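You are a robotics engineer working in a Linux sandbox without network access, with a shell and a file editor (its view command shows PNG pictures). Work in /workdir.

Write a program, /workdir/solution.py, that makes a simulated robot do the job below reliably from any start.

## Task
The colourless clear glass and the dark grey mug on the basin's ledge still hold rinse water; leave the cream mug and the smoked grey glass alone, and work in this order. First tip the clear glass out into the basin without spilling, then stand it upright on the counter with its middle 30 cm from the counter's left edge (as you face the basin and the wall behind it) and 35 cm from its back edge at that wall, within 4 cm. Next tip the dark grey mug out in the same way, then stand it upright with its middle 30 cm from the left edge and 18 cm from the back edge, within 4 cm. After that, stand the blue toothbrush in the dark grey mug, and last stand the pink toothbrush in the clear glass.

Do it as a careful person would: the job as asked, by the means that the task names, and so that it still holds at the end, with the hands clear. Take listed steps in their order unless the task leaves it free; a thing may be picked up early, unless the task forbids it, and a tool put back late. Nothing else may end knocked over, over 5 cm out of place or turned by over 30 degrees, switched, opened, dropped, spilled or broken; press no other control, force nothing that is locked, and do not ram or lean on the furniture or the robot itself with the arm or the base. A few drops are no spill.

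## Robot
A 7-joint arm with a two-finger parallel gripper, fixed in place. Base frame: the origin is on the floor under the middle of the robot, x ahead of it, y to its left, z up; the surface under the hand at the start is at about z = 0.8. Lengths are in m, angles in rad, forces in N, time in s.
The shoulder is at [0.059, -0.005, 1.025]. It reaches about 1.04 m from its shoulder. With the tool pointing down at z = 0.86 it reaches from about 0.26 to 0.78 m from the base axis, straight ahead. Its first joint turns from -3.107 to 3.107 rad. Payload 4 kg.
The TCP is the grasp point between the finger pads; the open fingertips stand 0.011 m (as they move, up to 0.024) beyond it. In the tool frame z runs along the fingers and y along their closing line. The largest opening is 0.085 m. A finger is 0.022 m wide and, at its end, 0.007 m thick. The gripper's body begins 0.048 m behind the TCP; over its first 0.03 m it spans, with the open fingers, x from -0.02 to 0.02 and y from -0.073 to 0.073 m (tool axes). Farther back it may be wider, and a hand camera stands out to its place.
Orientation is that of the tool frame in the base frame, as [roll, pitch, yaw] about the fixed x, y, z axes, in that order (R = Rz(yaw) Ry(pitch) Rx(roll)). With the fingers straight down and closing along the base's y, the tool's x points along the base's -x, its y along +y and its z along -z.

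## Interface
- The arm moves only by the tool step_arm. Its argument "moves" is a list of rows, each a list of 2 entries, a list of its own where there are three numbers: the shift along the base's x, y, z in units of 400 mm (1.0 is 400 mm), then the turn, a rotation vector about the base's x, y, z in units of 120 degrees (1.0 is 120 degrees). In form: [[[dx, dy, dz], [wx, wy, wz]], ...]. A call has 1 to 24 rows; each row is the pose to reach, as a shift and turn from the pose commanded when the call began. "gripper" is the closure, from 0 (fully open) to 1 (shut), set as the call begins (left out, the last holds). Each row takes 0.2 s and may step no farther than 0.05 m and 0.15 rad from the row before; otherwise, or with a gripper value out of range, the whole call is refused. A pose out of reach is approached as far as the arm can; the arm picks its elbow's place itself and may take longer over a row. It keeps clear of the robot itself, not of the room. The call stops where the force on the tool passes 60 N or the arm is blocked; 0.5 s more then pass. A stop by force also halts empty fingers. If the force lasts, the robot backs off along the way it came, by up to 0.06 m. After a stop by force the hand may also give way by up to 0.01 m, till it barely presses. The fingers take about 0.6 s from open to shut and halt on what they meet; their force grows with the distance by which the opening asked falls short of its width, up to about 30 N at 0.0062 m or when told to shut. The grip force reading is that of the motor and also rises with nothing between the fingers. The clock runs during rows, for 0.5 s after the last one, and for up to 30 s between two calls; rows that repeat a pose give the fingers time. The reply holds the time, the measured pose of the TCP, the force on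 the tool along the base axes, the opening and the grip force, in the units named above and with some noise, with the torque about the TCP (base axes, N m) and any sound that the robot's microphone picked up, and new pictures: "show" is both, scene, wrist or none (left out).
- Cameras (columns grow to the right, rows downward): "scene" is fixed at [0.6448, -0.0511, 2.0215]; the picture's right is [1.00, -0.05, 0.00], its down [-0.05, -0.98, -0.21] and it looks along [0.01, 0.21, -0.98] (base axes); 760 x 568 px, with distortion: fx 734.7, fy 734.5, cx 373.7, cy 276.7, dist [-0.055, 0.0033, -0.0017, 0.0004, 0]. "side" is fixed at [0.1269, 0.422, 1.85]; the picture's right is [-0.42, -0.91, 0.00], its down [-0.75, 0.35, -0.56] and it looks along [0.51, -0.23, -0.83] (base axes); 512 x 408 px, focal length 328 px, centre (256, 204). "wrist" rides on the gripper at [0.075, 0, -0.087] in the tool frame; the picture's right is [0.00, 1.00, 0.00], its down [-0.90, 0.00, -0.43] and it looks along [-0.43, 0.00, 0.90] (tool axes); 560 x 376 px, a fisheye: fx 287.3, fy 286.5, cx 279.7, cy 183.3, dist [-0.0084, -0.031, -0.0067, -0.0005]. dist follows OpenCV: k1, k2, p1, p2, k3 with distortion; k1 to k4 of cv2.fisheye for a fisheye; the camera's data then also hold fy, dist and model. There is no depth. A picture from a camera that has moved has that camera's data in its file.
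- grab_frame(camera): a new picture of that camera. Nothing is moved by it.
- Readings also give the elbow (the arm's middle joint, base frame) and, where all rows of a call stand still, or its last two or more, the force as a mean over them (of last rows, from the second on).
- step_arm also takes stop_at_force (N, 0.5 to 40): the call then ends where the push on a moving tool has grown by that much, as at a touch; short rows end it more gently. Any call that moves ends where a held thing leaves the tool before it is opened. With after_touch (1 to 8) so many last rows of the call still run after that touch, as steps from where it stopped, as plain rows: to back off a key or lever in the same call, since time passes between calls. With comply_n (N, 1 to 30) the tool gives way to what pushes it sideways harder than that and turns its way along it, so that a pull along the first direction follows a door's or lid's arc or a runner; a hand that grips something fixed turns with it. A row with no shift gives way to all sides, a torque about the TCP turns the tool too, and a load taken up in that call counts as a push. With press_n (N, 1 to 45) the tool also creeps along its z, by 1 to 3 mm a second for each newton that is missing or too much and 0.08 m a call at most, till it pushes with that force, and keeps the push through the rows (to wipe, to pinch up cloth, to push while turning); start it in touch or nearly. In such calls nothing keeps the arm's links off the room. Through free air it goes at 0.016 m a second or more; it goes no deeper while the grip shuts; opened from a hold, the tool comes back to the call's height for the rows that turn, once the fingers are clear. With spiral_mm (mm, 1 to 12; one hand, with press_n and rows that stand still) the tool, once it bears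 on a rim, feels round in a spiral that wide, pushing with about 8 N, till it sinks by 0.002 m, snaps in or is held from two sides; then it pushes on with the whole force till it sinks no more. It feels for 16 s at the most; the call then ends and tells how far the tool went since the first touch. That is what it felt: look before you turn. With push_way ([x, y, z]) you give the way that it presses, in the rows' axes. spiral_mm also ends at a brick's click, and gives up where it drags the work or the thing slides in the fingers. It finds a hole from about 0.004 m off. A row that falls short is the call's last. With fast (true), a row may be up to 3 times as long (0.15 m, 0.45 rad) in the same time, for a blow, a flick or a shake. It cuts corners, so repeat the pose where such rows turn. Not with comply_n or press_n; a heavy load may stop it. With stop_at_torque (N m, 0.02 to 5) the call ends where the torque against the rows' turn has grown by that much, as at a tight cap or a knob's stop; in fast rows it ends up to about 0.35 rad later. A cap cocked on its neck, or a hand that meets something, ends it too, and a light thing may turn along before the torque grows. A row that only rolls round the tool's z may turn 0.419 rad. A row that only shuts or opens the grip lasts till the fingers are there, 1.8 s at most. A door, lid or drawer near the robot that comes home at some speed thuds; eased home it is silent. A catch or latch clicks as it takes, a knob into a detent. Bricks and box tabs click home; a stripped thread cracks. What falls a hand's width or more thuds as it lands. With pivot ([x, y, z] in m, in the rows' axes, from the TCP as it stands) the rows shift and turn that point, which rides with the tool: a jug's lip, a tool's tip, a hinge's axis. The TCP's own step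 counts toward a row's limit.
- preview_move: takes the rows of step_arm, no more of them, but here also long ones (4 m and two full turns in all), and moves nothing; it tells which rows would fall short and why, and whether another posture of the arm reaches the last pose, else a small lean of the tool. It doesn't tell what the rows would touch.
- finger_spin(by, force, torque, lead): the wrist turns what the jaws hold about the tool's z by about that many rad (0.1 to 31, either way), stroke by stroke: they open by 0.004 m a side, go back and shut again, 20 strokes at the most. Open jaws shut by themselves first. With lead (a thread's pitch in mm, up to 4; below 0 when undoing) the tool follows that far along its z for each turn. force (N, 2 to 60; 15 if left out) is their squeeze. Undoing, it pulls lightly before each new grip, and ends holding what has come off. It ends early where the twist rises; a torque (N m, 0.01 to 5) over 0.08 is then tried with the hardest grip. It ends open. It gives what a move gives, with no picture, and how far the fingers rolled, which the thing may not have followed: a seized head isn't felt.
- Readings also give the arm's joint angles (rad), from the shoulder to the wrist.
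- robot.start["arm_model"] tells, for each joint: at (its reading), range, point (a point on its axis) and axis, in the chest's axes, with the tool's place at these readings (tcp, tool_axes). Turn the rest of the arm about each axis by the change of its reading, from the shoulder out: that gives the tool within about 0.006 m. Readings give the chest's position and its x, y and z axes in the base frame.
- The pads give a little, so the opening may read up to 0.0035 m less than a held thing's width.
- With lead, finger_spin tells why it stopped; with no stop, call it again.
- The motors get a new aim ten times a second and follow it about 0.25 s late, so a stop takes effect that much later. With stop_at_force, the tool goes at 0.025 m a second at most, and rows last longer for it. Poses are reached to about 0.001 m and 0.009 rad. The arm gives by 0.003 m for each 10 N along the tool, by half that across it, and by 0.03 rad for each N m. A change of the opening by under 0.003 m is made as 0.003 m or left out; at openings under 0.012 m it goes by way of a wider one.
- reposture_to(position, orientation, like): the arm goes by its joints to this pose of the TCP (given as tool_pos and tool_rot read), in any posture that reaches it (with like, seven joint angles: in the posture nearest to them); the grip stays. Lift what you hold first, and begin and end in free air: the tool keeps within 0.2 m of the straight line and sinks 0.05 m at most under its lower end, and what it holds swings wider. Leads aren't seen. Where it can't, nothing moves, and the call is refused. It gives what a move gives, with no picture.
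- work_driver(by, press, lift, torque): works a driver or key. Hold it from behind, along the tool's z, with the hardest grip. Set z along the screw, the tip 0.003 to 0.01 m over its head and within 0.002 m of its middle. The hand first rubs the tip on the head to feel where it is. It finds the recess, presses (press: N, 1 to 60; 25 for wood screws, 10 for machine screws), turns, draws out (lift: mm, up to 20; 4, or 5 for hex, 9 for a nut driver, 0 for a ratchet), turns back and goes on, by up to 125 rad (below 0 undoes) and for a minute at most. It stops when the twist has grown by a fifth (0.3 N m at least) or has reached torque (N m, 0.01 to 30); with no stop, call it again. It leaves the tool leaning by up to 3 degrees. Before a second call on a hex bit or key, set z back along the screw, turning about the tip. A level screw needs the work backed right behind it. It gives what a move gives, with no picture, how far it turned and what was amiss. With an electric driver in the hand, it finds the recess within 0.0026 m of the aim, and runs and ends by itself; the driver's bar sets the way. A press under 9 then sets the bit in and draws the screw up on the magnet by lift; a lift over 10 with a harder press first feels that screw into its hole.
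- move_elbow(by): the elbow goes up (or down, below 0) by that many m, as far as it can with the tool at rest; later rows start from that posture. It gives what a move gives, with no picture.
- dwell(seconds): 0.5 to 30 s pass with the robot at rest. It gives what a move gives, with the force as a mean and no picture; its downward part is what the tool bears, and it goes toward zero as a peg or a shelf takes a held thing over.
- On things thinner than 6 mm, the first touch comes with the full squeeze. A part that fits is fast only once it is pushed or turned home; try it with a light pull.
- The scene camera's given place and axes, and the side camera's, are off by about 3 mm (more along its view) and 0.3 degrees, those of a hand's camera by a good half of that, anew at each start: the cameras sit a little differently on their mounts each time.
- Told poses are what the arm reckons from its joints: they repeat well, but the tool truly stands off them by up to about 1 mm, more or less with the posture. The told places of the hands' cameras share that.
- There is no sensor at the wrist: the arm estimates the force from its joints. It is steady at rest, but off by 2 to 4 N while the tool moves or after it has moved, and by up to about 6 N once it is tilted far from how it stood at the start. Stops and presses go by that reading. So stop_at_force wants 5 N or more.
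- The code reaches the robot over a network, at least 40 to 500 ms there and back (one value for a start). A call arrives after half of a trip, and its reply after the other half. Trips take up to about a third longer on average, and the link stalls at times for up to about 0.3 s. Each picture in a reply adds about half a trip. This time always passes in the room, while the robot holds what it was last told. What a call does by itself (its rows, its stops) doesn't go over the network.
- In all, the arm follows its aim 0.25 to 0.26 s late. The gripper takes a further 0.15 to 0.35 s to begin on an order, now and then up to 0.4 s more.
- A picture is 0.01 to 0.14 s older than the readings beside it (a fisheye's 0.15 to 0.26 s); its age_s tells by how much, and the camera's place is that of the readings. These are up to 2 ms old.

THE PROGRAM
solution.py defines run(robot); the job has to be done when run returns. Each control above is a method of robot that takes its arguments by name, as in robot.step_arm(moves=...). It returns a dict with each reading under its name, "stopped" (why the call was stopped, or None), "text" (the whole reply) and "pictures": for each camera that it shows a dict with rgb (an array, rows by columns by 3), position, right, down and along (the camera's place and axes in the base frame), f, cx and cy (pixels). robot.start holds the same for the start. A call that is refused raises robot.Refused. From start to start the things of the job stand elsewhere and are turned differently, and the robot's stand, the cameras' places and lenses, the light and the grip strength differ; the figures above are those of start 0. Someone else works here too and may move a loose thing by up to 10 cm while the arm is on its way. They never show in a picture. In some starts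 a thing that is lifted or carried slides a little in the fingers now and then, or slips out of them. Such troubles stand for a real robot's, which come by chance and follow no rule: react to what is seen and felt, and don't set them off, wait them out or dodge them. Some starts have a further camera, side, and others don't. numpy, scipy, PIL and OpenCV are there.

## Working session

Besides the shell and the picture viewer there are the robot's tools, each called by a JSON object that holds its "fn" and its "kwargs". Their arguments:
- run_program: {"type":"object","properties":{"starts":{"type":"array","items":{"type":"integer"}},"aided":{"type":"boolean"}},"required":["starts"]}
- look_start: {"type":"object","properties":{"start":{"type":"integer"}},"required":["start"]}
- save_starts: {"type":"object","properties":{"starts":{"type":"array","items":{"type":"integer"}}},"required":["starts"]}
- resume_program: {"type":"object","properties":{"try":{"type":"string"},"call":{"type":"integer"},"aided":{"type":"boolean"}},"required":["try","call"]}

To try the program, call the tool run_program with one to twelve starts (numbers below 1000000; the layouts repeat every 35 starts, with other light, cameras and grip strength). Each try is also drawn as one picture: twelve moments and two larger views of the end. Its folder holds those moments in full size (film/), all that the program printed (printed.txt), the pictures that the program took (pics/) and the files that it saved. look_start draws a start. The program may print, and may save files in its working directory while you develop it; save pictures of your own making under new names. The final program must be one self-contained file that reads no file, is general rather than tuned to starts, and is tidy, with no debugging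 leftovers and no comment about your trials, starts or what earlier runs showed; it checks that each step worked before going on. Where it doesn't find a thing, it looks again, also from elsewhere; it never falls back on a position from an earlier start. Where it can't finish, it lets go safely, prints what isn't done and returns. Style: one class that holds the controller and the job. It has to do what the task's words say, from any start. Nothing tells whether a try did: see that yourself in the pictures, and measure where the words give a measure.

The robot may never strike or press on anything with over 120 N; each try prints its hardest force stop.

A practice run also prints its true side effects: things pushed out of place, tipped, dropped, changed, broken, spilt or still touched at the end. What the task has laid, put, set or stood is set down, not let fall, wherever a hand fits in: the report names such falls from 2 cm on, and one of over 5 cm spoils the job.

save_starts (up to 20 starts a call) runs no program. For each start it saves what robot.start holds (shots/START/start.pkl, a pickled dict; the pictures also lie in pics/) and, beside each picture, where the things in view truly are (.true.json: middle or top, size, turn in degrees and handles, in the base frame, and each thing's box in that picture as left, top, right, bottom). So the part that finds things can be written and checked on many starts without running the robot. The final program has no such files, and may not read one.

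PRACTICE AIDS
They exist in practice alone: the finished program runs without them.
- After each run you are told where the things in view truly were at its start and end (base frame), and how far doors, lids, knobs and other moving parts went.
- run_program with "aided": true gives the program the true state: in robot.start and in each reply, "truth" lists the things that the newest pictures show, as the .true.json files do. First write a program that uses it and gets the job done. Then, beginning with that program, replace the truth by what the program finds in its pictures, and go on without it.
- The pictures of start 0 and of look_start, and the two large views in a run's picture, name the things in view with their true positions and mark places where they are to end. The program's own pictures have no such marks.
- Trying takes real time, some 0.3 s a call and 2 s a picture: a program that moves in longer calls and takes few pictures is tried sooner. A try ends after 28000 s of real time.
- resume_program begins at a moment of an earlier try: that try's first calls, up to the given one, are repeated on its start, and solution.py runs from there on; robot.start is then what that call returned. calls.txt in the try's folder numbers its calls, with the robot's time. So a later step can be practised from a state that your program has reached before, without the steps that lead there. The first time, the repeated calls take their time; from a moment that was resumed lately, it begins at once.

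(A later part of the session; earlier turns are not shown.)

View /workdir/v/a.png

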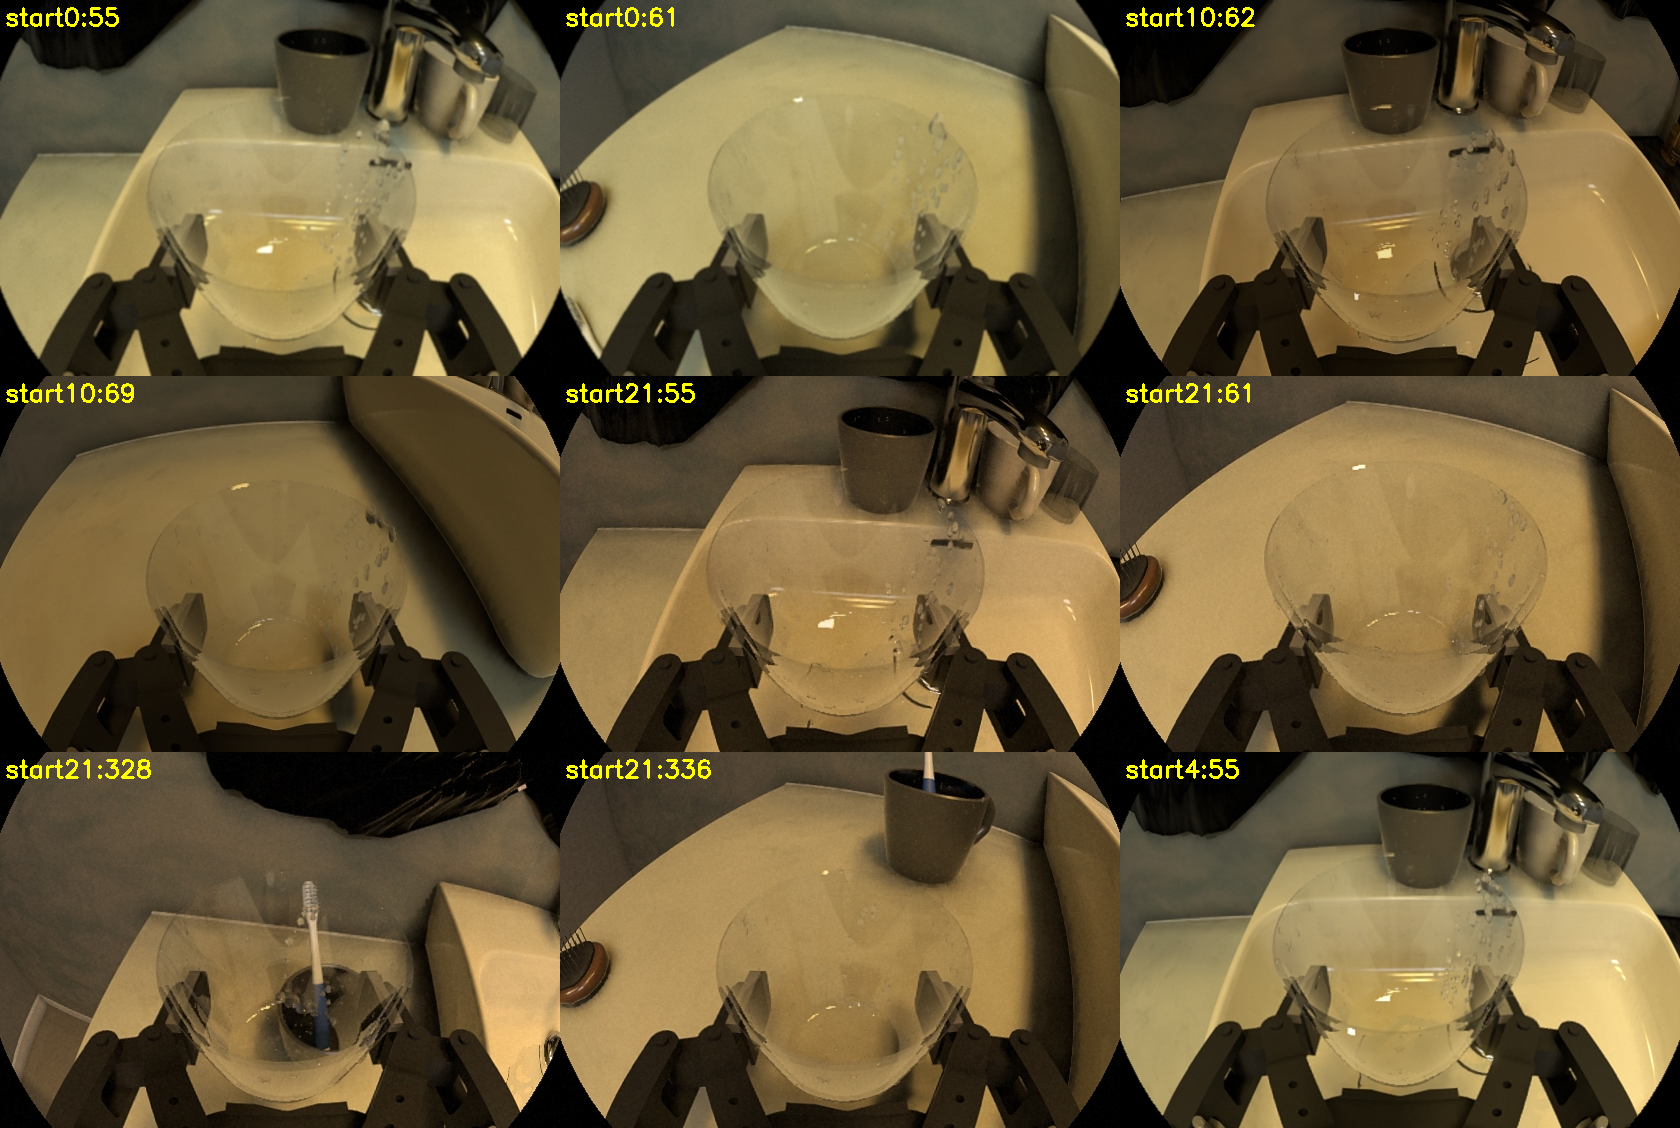

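```bash
cd /workdir && wc -l job.py && sed -n 1,420p job.py
```

```text
1174 job.py
"""Tip the clear glass and the dark mug out into the basin, stand them on the counter, and put
the blue toothbrush into the mug and the pink one into the glass.

Everything is planned in the vanity's frame: its origin is on the floor under the counter's back
left corner, x points at the wall, y to the left and z up. A pose is (position, rotation matrix).
"""
import itertools

import cv2
import numpy as np
from scipy.spatial.transform import Rotation

UP = np.array([0.0, 0.0, 1.0])

# The furniture.
COUNTER, LEDGE = 0.8, 0.922
COUNTER_FRONT, COUNTER_LEFT, LEDGE_FRONT = -0.84, 0.004, -0.115
BASIN_FRONT, BASIN_LEFT, BASIN_RIGHT, BASIN_CORNER = -0.437, -0.418, -0.922, 0.045
BASIN_MIDDLE = (BASIN_LEFT + BASIN_RIGHT) / 2
TAP = [((-0.05, -0.675, 0.92), (-0.05, -0.675, 1.08), 0.026),
       ((-0.05, -0.675, 1.05), (-0.185, -0.675, 1.055), 0.02),
       ((-0.05, -0.675, 1.095), (-0.125, -0.622, 1.1), 0.018)]
WALL_RELIEF = (0.99, 1.03, 1.2, 1.4), (0, 0.035, 0.12, 0.15)  # heights, and how far it stands out
POUR_SPOT = np.array([-0.27, -0.57])

# The cups: outer radius by height, where they go, and the height and pitch of the grip.
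GLASS, MUG = "clear glass", "dark grey mug"
CUPS = {
    GLASS: dict(heights=(0, 0.085), radii=(0.029, 0.0375), mouth=0.0375, plain=0.45,
                goal=np.array([-0.35, -0.30, COUNTER]), grip=0.039, pitch=21),
    MUG: dict(heights=(0, 0.018, 0.032, 0.058, 0.087), radii=(0.033, 0.0385, 0.04, 0.043, 0.045),
              mouth=0.0418, plain=0.75, goal=np.array([-0.18, -0.30, COUNTER]), grip=0.023, pitch=26),
}
CUP_FLOOR, HANDLE_RADIUS = 0.008, 0.0055
ASKEW = 12  # degrees; a cup that leans less settles on its foot by itself

# The hand's way to a cup as (back, up) from the grip: flat under the tap, steep on the counter.
FLAT_WAY = ((0.14, 0.1), (0.11, 0.055), (0.065, 0.02), (0.03, 0.005), (0.015, 0.002), (0, 0))
STEEP_WAY = ((0.11, 0.17), (0.09, 0.13), (0.05, 0.09), (0.035, 0.04), (0.02, 0.012), (0, 0))

# A toothbrush, measured from its middle toward its head.
BRUSH_END, SLEEVE, NECK, BRUSH_RADIUS = 0.095, (-0.071, 0.001), (0.018, 0.058), 0.0045
BLUE, PINK = "blue toothbrush", "pink toothbrush"
HOMES = {BLUE: MUG, PINK: GLASS}
TINTS = {BLUE: (-0.25, 0.52), PINK: (0.37, 0.22)}  # log red and blue over green, beyond the counter's
DARKEST = {BLUE: -2.0, PINK: -1.2}

# Where to look.
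SURVEY_SPOT = np.array([-0.2, -0.35, 0.86])
CUP_PLACES = [np.array(place) for place in (
    (-0.07, -0.53, LEDGE), (-0.27, -0.27, COUNTER), (-0.52, -0.27, COUNTER), (-0.07, -0.81, LEDGE))]
BRUSH_PLACES = [np.array((x, y, COUNTER)) for x, y in (
    (-0.53, -0.33), (-0.27, -0.25), (-0.55, -0.62), (-0.62, -0.15), (-0.28, -0.65))]

OPEN, NARROW = 0.085, 0.028
WRIST_BEHIND, ARM_REACH = 0.31, 0.722
WRIST_CAMERA = np.array([0.075, 0, -0.087])


def unit(vector):
    return vector / np.linalg.norm(vector, axis=-1, keepdims=True)


def turn(axis, degrees):
    return cv2.Rodrigues(np.asarray(axis, float) * np.radians(degrees))[0]


def level(heading):
    return turn(UP, heading)[:, 0]


def attitude(heading, pitch, roll=0):
    """The tool pointing along a heading and pitched down (degrees), with its camera on top."""
    ahead = np.array([[0, 0, 1.0], [0, -1, 0], [1, 0, 0]])
    return turn(UP, heading) @ turn((0, 1, 0), pitch) @ ahead @ turn(UP, roll)


def segment_distance(points, first, last):
    span = np.subtract(last, first)
    share = np.clip((points - first) @ span / (span @ span), 0, 1)
    return np.linalg.norm(points - first - share[..., None] * span, axis=-1)


def prism_distance(beside, above):
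    """Signed distance from an upright solid, given the distances from its side and its top."""
    outside = np.hypot(np.maximum(beside, 0), np.maximum(above, 0))
    return outside + np.minimum(np.maximum(beside, above), 0)


def pieces(first, last, count, points=13):
    """A range cut into pieces, each as a row of evenly spaced values."""
    cuts = np.linspace(first, last, count + 1)
    return np.linspace(cuts[:-1], cuts[1:], points, axis=1)


def around(angle, radius, height):
    """Points given by their angle (rad) and radius round the z axis, and their height."""
    return np.stack(np.broadcast_arrays(radius * np.cos(angle), radius * np.sin(angle), height), axis=-1)


def climb(score, start, steps, reach):
    """Search a grid round a start, then ever finer ones; returns the best values and their score."""
    best, steps = np.array(start, float), np.array(steps, float)
    for _ in range(3):
        trials = best + steps * list(itertools.product(*[range(-far, far + 1) for far in reach]))
        scores = score(trials)
        best, steps, reach = trials[scores.argmax()], steps / 2.5, np.minimum(reach, 2)
    return best, scores.max()


def edge_slopes(image):
    """A colour picture's slopes by column and by row, as multiples of the slopes nearby."""
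    slopes = [cv2.Sobel(image, cv2.CV_32F, *order, scale=1 / 8) for order in ((1, 0), (0, 1))]
    strength = np.sqrt((slopes[0] ** 2 + slopes[1] ** 2).sum(axis=2))
    nearby = cv2.GaussianBlur(np.nan_to_num(strength), (0, 0), 5)[..., None] + 0.003
    return [slope / nearby for slope in slopes]


def sample(image, pixels):
    """A picture's values at these pixels; NaN outside it."""
    rows = pixels.reshape(len(pixels), -1, 2).astype(np.float32)
    values = cv2.remap(image, rows, None, cv2.INTER_LINEAR, borderValue=(np.nan,) * 4)
    return values.reshape(pixels.shape[:-1] + image.shape[2:])


class Job:
    def __init__(self, robot):
        self.robot = robot
        self.state = robot.start
        self.origin, self.axes = np.zeros(3), np.eye(3)
        self.camera_offset = np.zeros(3)  # how far the wrist camera is off its told place, in the tool frame
        self.counter_colour = None        # log red, green and blue in the wrist camera
        self.cups = {}        # name: middle of the foot
        self.handle = None    # heading of the mug's handle if known; from the hand's heading while held
        self.emptied = set()  # names of the cups that have been tipped out
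        self.spots = {}       # name: where the cup's foot is to stand
        self.brushes = {}     # name: (middle, direction toward the head)
        self.held = None      # name of what is in the fingers
        self.load = None      # a held brush's (middle, direction) or cup's (foot, axis), in the tool frame
        model = robot.start["arm_model"]
        chest = np.array(robot.start["chest position"])
        self.joints_at = np.array(model["at"])
        self.joint_range = np.array(model["range"])
        self.joint_points = np.array(model["point"]) + chest
        self.joint_axes = unit(np.array(model["axis"]))
        self.tool_at = np.array(model["tcp"]) + chest, np.array(model["tool_axes"]).T

    # ------------------------------------------------------------------ kinematics

    def local(self, point):
        return (np.asarray(point) - self.origin) @ self.axes

    def pose(self):
        rotation = Rotation.from_euler("xyz", self.state["tool_rot"]).as_matrix()
        return self.local(self.state["tool_pos"]), self.axes.T @ rotation

    def bearing(self, point):
        """The heading from the robot's base to a point."""
        x, y, _ = point - self.local(np.zeros(3))
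        return np.degrees(np.arctan2(y, x))

    def spare_reach(self, pose):
        wrist = pose[0] - WRIST_BEHIND * pose[1][:, 2]
        return ARM_REACH - np.linalg.norm(wrist - self.local(self.joint_points[1]))

    def is_handy(self, pose):
        """Whether the wrist is in front of the robot at a pose, and the arm neither cramped nor stretched."""
        x, y, _ = pose[0] - WRIST_BEHIND * pose[1][:, 2] - self.local(np.zeros(3))
        return x > 0.12 and np.hypot(x, y) > 0.27 and 0.01 < self.spare_reach(pose) < ARM_REACH - 0.36

    def forward(self, joints):
        """The tool's pose, and each joint's point and axis, at these joint angles."""
        rotation, shift = self.axes.T, self.local(np.zeros(3))
        points, axes = [], []
        for point, axis, change in zip(self.joint_points, self.joint_axes, joints - self.joints_at):
            points.append(rotation @ point + shift)
            axes.append(rotation @ axis)
            rotation = rotation @ cv2.Rodrigues(axis * change)[0]
            shift = points[-1] - rotation @ point
        pose = rotation @ self.tool_at[0] + shift, rotation @ self.tool_at[1]
        return pose, np.array(points), np.array(axes)

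    def inverse(self, pose, joints):
        """Joint angles near the given ones that reach the pose with the elbow up, or None."""
        low, high = self.joint_range.T + np.array([[0.12], [-0.12]])
        for count in range(70):
            (position, rotation), points, axes = self.forward(joints)
            twist = Rotation.from_matrix(pose[1] @ rotation.T).as_rotvec()
            error = np.r_[pose[0] - position, 0.3 * twist]
            if count > 20 and np.linalg.norm(error) < 5e-4:
                return joints
            jacobian = np.vstack([np.cross(axes, position - points).T, 0.3 * axes.T])
            pull = -0.3 * joints * (0, 0, 1, 0, 0, 0, 0) * (count < 15)
            step = pull + jacobian.T @ np.linalg.solve(
                jacobian @ jacobian.T + 1e-4 * np.eye(6), error - jacobian @ pull)
            joints = np.clip(joints + step / max(1, np.abs(step).max() / 0.4), low, high)
        return None

    def postures(self, pose, for_cup=False):
        """The postures that reach a pose, the handiest first; for a cup, with the wrist bent up."""
        now = np.array(self.state["joint angles"])
        x, y, _ = self.origin + self.axes @ (pose[0] - WRIST_BEHIND * pose[1][:, 2])
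        seeds = [np.array([np.arctan2(y, x), 0.5, 0, 1.6, 0, bend, roll])
                 for bend in (-0.8, 0.8) for roll in (-2.2, 0, 2.2)]
        found = [self.inverse(pose, seed) for seed in seeds]
        found = [joints for joints in found if joints is not None and abs(joints[2]) < 1]
        return sorted(found, key=lambda joints: 0.1 * np.abs(joints - now).max()
                      + abs(joints[2]) + abs(joints[4]) + 2 * (for_cup and joints[5] > 0))

    # ------------------------------------------------------------------ room to move

    @staticmethod
    def fingertip(opening):
        """How far the fingertips stand beyond the TCP."""
        return np.sqrt(0.0575 ** 2 - (0.037 - (OPEN - opening) / 2) ** 2) - 0.033

    def hand_balls(self, opening, loaded=True):
        """Balls (x, y, z, radius) in the tool frame that cover the hand and what it holds."""
        gap, tip, share = opening / 2, self.fingertip(opening), opening / OPEN
        knuckle = (0.007, 0.057 + 0.009 * share, -0.064 - 0.022 * share, 0.007)
        elbow = (0.007, gap + 0.024, tip - 0.053, 0.007)
        quarter = np.vstack([
            np.linspace((0.0075, gap + 0.0035, tip - 0.0035, 0.004),
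                        (0.0075, gap + 0.0035, tip - 0.034, 0.004), 5),
            np.linspace((0.007, gap + 0.01, tip - 0.041, 0.007), elbow, 3),
            np.linspace(elbow, knuckle, 4),
            np.linspace(knuckle, (0.007, 0.035, -0.1, 0.01), 3),
            np.linspace((0.013, gap + 0.005, tip - 0.048, 0.007), (0.013, 0.013, -0.078, 0.007), 3)])
        balls = [quarter * (x, y, 1, 1) for x in (-1, 1) for y in (-1, 1)]
        balls += [np.linspace((0, 0, -0.1, 0.038), (0, 0, -0.24, 0.04), 7),
                  np.linspace((0, 0, -0.27, 0.048), (0, 0, -0.33, 0.05), 3),
                  [(-0.042, y, z, 0.013) for y in (-0.007, 0.007) for z in (-0.093, -0.11)],
                  [(0.08, 0, -0.098, 0.02)],
                  np.linspace((0.058, -0.03, -0.151, 0.021), (0.058, 0.03, -0.151, 0.021), 4)]
        if loaded and self.held in HOMES:
            middle, direction = self.load
            along = np.linspace(-BRUSH_END, BRUSH_END, 25)[:, None]
            balls.append(np.c_[middle + along * direction, np.full(25, 0.007)])
        elif loaded and self.held in CUPS:
            foot, axis = self.load
            balls.append([np.r_[foot + height * axis, 0.05] for height in (0.025, 0.065)])
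        return np.vstack(balls)

    @staticmethod
    def handle_line(foot, heading, angles):
        """Points along the middle of the mug's handle, by their angle (rad) round its loop."""
        radius, height = 0.047 + 0.03 * np.cos(angles), 0.047 + 0.027 * np.sin(angles)
        return foot + around(np.radians(heading), radius, height)

    def room_distance(self, points, without=None, brushes=True):
        """Distance from the wall, basin, tap, cups and brushes, leaving out the named thing."""
        x, y, z = np.moveaxis(points, -1, 0)
        distances = [-x - np.interp(z, *WALL_RELIEF)]
        front = BASIN_FRONT + BASIN_CORNER - x
        side = np.maximum(y - BASIN_LEFT, BASIN_RIGHT - y) + BASIN_CORNER
        taper = np.interp(z, (COUNTER, LEDGE), (0.018, 0))
        distances.append(prism_distance(prism_distance(front, side) - BASIN_CORNER + taper, z - LEDGE))
        distances += [segment_distance(points, first, last) - radius for first, last, radius in TAP]
        for name, foot in self.cups.items():
            if name not in (without, self.held):
                cup = CUPS[name]
                radius = np.interp(z - foot[2], cup["heights"], cup["radii"])
                distances.append(prism_distance(np.hypot(x - foot[0], y - foot[1]) - radius,
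                                                z - foot[2] - cup["heights"][-1]))
        if MUG in self.cups and self.held != MUG and self.handle is not None:
            distances += [np.linalg.norm(points - point, axis=-1) - HANDLE_RADIUS
                          for point in self.handle_line(self.cups[MUG], self.handle, np.linspace(-1.7, 1.7, 12))]
        for name, (middle, direction) in self.brushes.items():
            if brushes and name not in (without, self.held):
                ends = middle - BRUSH_END * direction, middle + BRUSH_END * direction
                distances.append(segment_distance(points, *ends) - 0.009)
        return np.min(distances, axis=0)

    def clearance(self, poses, opening, without=None, counter=False, loaded=True):
        """The hand's least distance from the room over these poses."""
        balls = self.hand_balls(opening, loaded)
        points = np.array([position + balls[:, :3] @ rotation.T for position, rotation in poses])
        distance = self.room_distance(points, without)
        if counter:
            distance = np.minimum(distance, points[..., 2] - COUNTER)
        return (distance - balls[:, 3]).min()

    # ------------------------------------------------------------------ moving

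    def command(self, control, **arguments):
        self.state = getattr(self.robot, control)(**arguments)
        return not self.state["stopped"]

    def opening(self):
        return float(np.clip(self.state["grip_width"], 0, OPEN))

    def grip(self, opening):
        self.command("step_arm", moves=[[[0, 0, 0], [0, 0, 0]]], gripper=1 - opening / OPEN)

    def arrived(self, pose):
        """Whether the tool is at this pose; an arm that lags under a load is given time."""
        for allowed in (0.003, 0.006, 0.006):
            if np.linalg.norm(pose[0] - self.pose()[0]) > allowed:
                self.command("dwell", seconds=1)
        position, rotation = self.pose()
        angle = Rotation.from_matrix(pose[1] @ rotation.T).magnitude()
        return np.linalg.norm(pose[0] - position) < 0.006 and angle < 0.06

    @staticmethod
    def line(start, end, stride, twist=0.09):
        """Evenly spaced poses from just after start to end."""
        shift = end[0] - start[0]
        spin = Rotation.from_matrix(end[1] @ start[1].T).as_rotvec()
        count = int(max(np.linalg.norm(shift) / stride, np.linalg.norm(spin) / twist)) + 1
        return [(start[0] + share * shift, cv2.Rodrigues(share * spin)[0] @ start[1])
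                for share in np.arange(1, count + 1) / count]

    def follow(self, poses, **options):
        """Run through closely spaced poses; True if the last one was reached without a stop."""
        for first in range(0, len(poses), 24):
            chunk = poses[first:first + 24]
            position, rotation = self.pose()
            rows = [[(self.axes @ (p - position) / 0.4).tolist(),
                     (self.axes @ Rotation.from_matrix(r @ rotation.T).as_rotvec(degrees=True)
                      / 120).tolist()] for p, r in chunk]
            if not self.command("step_arm", moves=rows, **options) or not self.arrived(chunk[-1]):
                return False
        return True

    def glide(self, *poses, stride=0.025, **options):
        """Move in straight lines through the poses."""
        corners = (self.pose(),) + poses
        return self.follow([pose for start, end in zip(corners, poses)
                            for pose in self.line(start, end, stride)], **options)

    def shift(self, *offsets, **options):
        """Move through these offsets from where the tool is, without turning it."""
        position, rotation = self.pose()
        return self.glide(*[(position + offset, rotation) for offset in offsets], **options)

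    def swing(self, pose, for_cup=False):
        """Go to a pose along a way that is clear of the room: by the joints in short hops, else straight."""
        now = np.array(self.state["joint angles"])
        share = np.linspace(0, 1, 25)[:, None]
        needed = min(0.025, self.clearance([self.pose(), pose], self.opening(), counter=True) - 0.008)
        postures = self.postures(pose, for_cup)[:1 if for_cup else 4]
        for joints, arch in itertools.product(postures, (0, 0.1, 0.2, 0.35, 0.5)):
            way = now + share * (joints - now) - arch * np.sin(np.pi * share) * (0, 1, 0, 0, 0, 0, 0)
            poses = [self.forward(step)[0] for step in way]
            if self.clearance(poses, self.opening(), counter=True) < needed:
                continue
            hops = max(int(np.abs(joints - now)[:6].max() / 0.7) + 1, 3 if arch else 1)
            poses[-1] = pose
            try:
                return all(self.hop(poses[index], way[index])
                           for index in np.linspace(0, 24, hops + 1)[1:].round().astype(int))
            except self.robot.Refused:
                break
        straight = self.line(self.pose(), pose, 0.025)
        return self.clearance(straight, self.opening(), counter=True) > needed and self.follow(straight)

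    def hop(self, pose, joints):
        return self.command(
            "reposture_to", position=(self.origin + self.axes @ pose[0]).tolist(),
            orientation=Rotation.from_matrix(self.axes @ pose[1]).as_euler("xyz").tolist(),
            like=joints.tolist())

    def touch_down(self, pose, beyond):
        """Lower what is held onto what it is to rest on, which is expected at this pose."""
        end = pose[0] - beyond * UP, pose[1]
        for force in (6, 9):
            self.glide(end, stride=0.003, stop_at_force=force)
            if self.pose()[0][2] < pose[0][2] + 0.004:
                break

    def rise(self):
        """Draw the hand back along its fingers and up, until it is above everything."""
        position, rotation = self.pose()
        if position[2] < LEDGE + 0.08:
            back = -0.05 * rotation[:, 2]
            self.shift(back, back + max(LEDGE + 0.09 - position[2] - back[2], 0) * UP)

    # ------------------------------------------------------------------ seeing

    def view(self, picture, mask_hand=True):
        """A picture with the maps that the fits use; what the hand or the lens rim hides is NaN."""
        logs = cv2.GaussianBlur(np.log(picture["rgb"].astype(np.float32) + 12), (0, 0), 1.0)
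        view = dict(picture, logs=logs, slopes=edge_slopes(logs))
        if picture.get("model") == "fisheye":
            position, rotation = self.pose()
            view["position"] = picture["position"] + self.axes @ rotation @ self.camera_offset
            rows, columns = np.indices(logs.shape[:2])
            hidden = np.uint8(np.hypot(columns - view["cx"], rows - view["cy"]) > view["f"])
            balls = self.hand_balls(self.opening(), loaded=self.held in HOMES)
            balls = balls[(balls[:, 2] > balls[:, 0] - 0.12) & mask_hand]
            pixels = self.project(view, position + balls[:, :3] @ rotation.T)
            sizes = view["f"] * balls[:, 3] / np.linalg.norm(balls[:, :3] - WRIST_CAMERA, axis=1)
            for pixel, size in zip(pixels.round().astype(int), sizes):
                cv2.circle(hidden, pixel.tolist(), int(size) + 3, 1, -1)
            for image in (logs, *view["slopes"]):
                image[hidden > 0] = np.nan
        return view

    def look(self, camera="wrist", mask_hand=True):
        self.command("dwell", seconds=0.5)
        return self.view(self.robot.grab_frame(camera=camera)["pictures"][camera], mask_hand)

    def look_at(self, point, dip, distance, aside=0, offsets=(-0.05, 0.05), **options):
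        """Wrist views of a point from side by side; steeper and farther if the arm needs the room."""
        heading = self.bearing(point) + aside
        for steeper, farther in itertools.product(range(0, 60, 8), (0, 0.04, 0.08)):
            rotation = attitude(heading, dip + steeper - 12)
            eye = point - (distance + farther) * attitude(heading, dip + steeper)[:, 2]
            poses = [(eye - rotation @ WRIST_CAMERA + offset * level(heading + 90), rotation)
                     for offset in offsets]
            way = poses[:1] + self.line(poses[0], poses[-1], 0.02)
            if (all(map(self.is_handy, way)) and self.clearance(way, self.opening(), counter=True) > 0.025
                    and self.swing(poses[0])):
                return [self.look(**options)] + [self.look(**options) for pose in poses[1:] if self.glide(pose)]
        return []

    def eye(self, view):
        return self.local(view["position"])

    def camera_axes(self, view):
```

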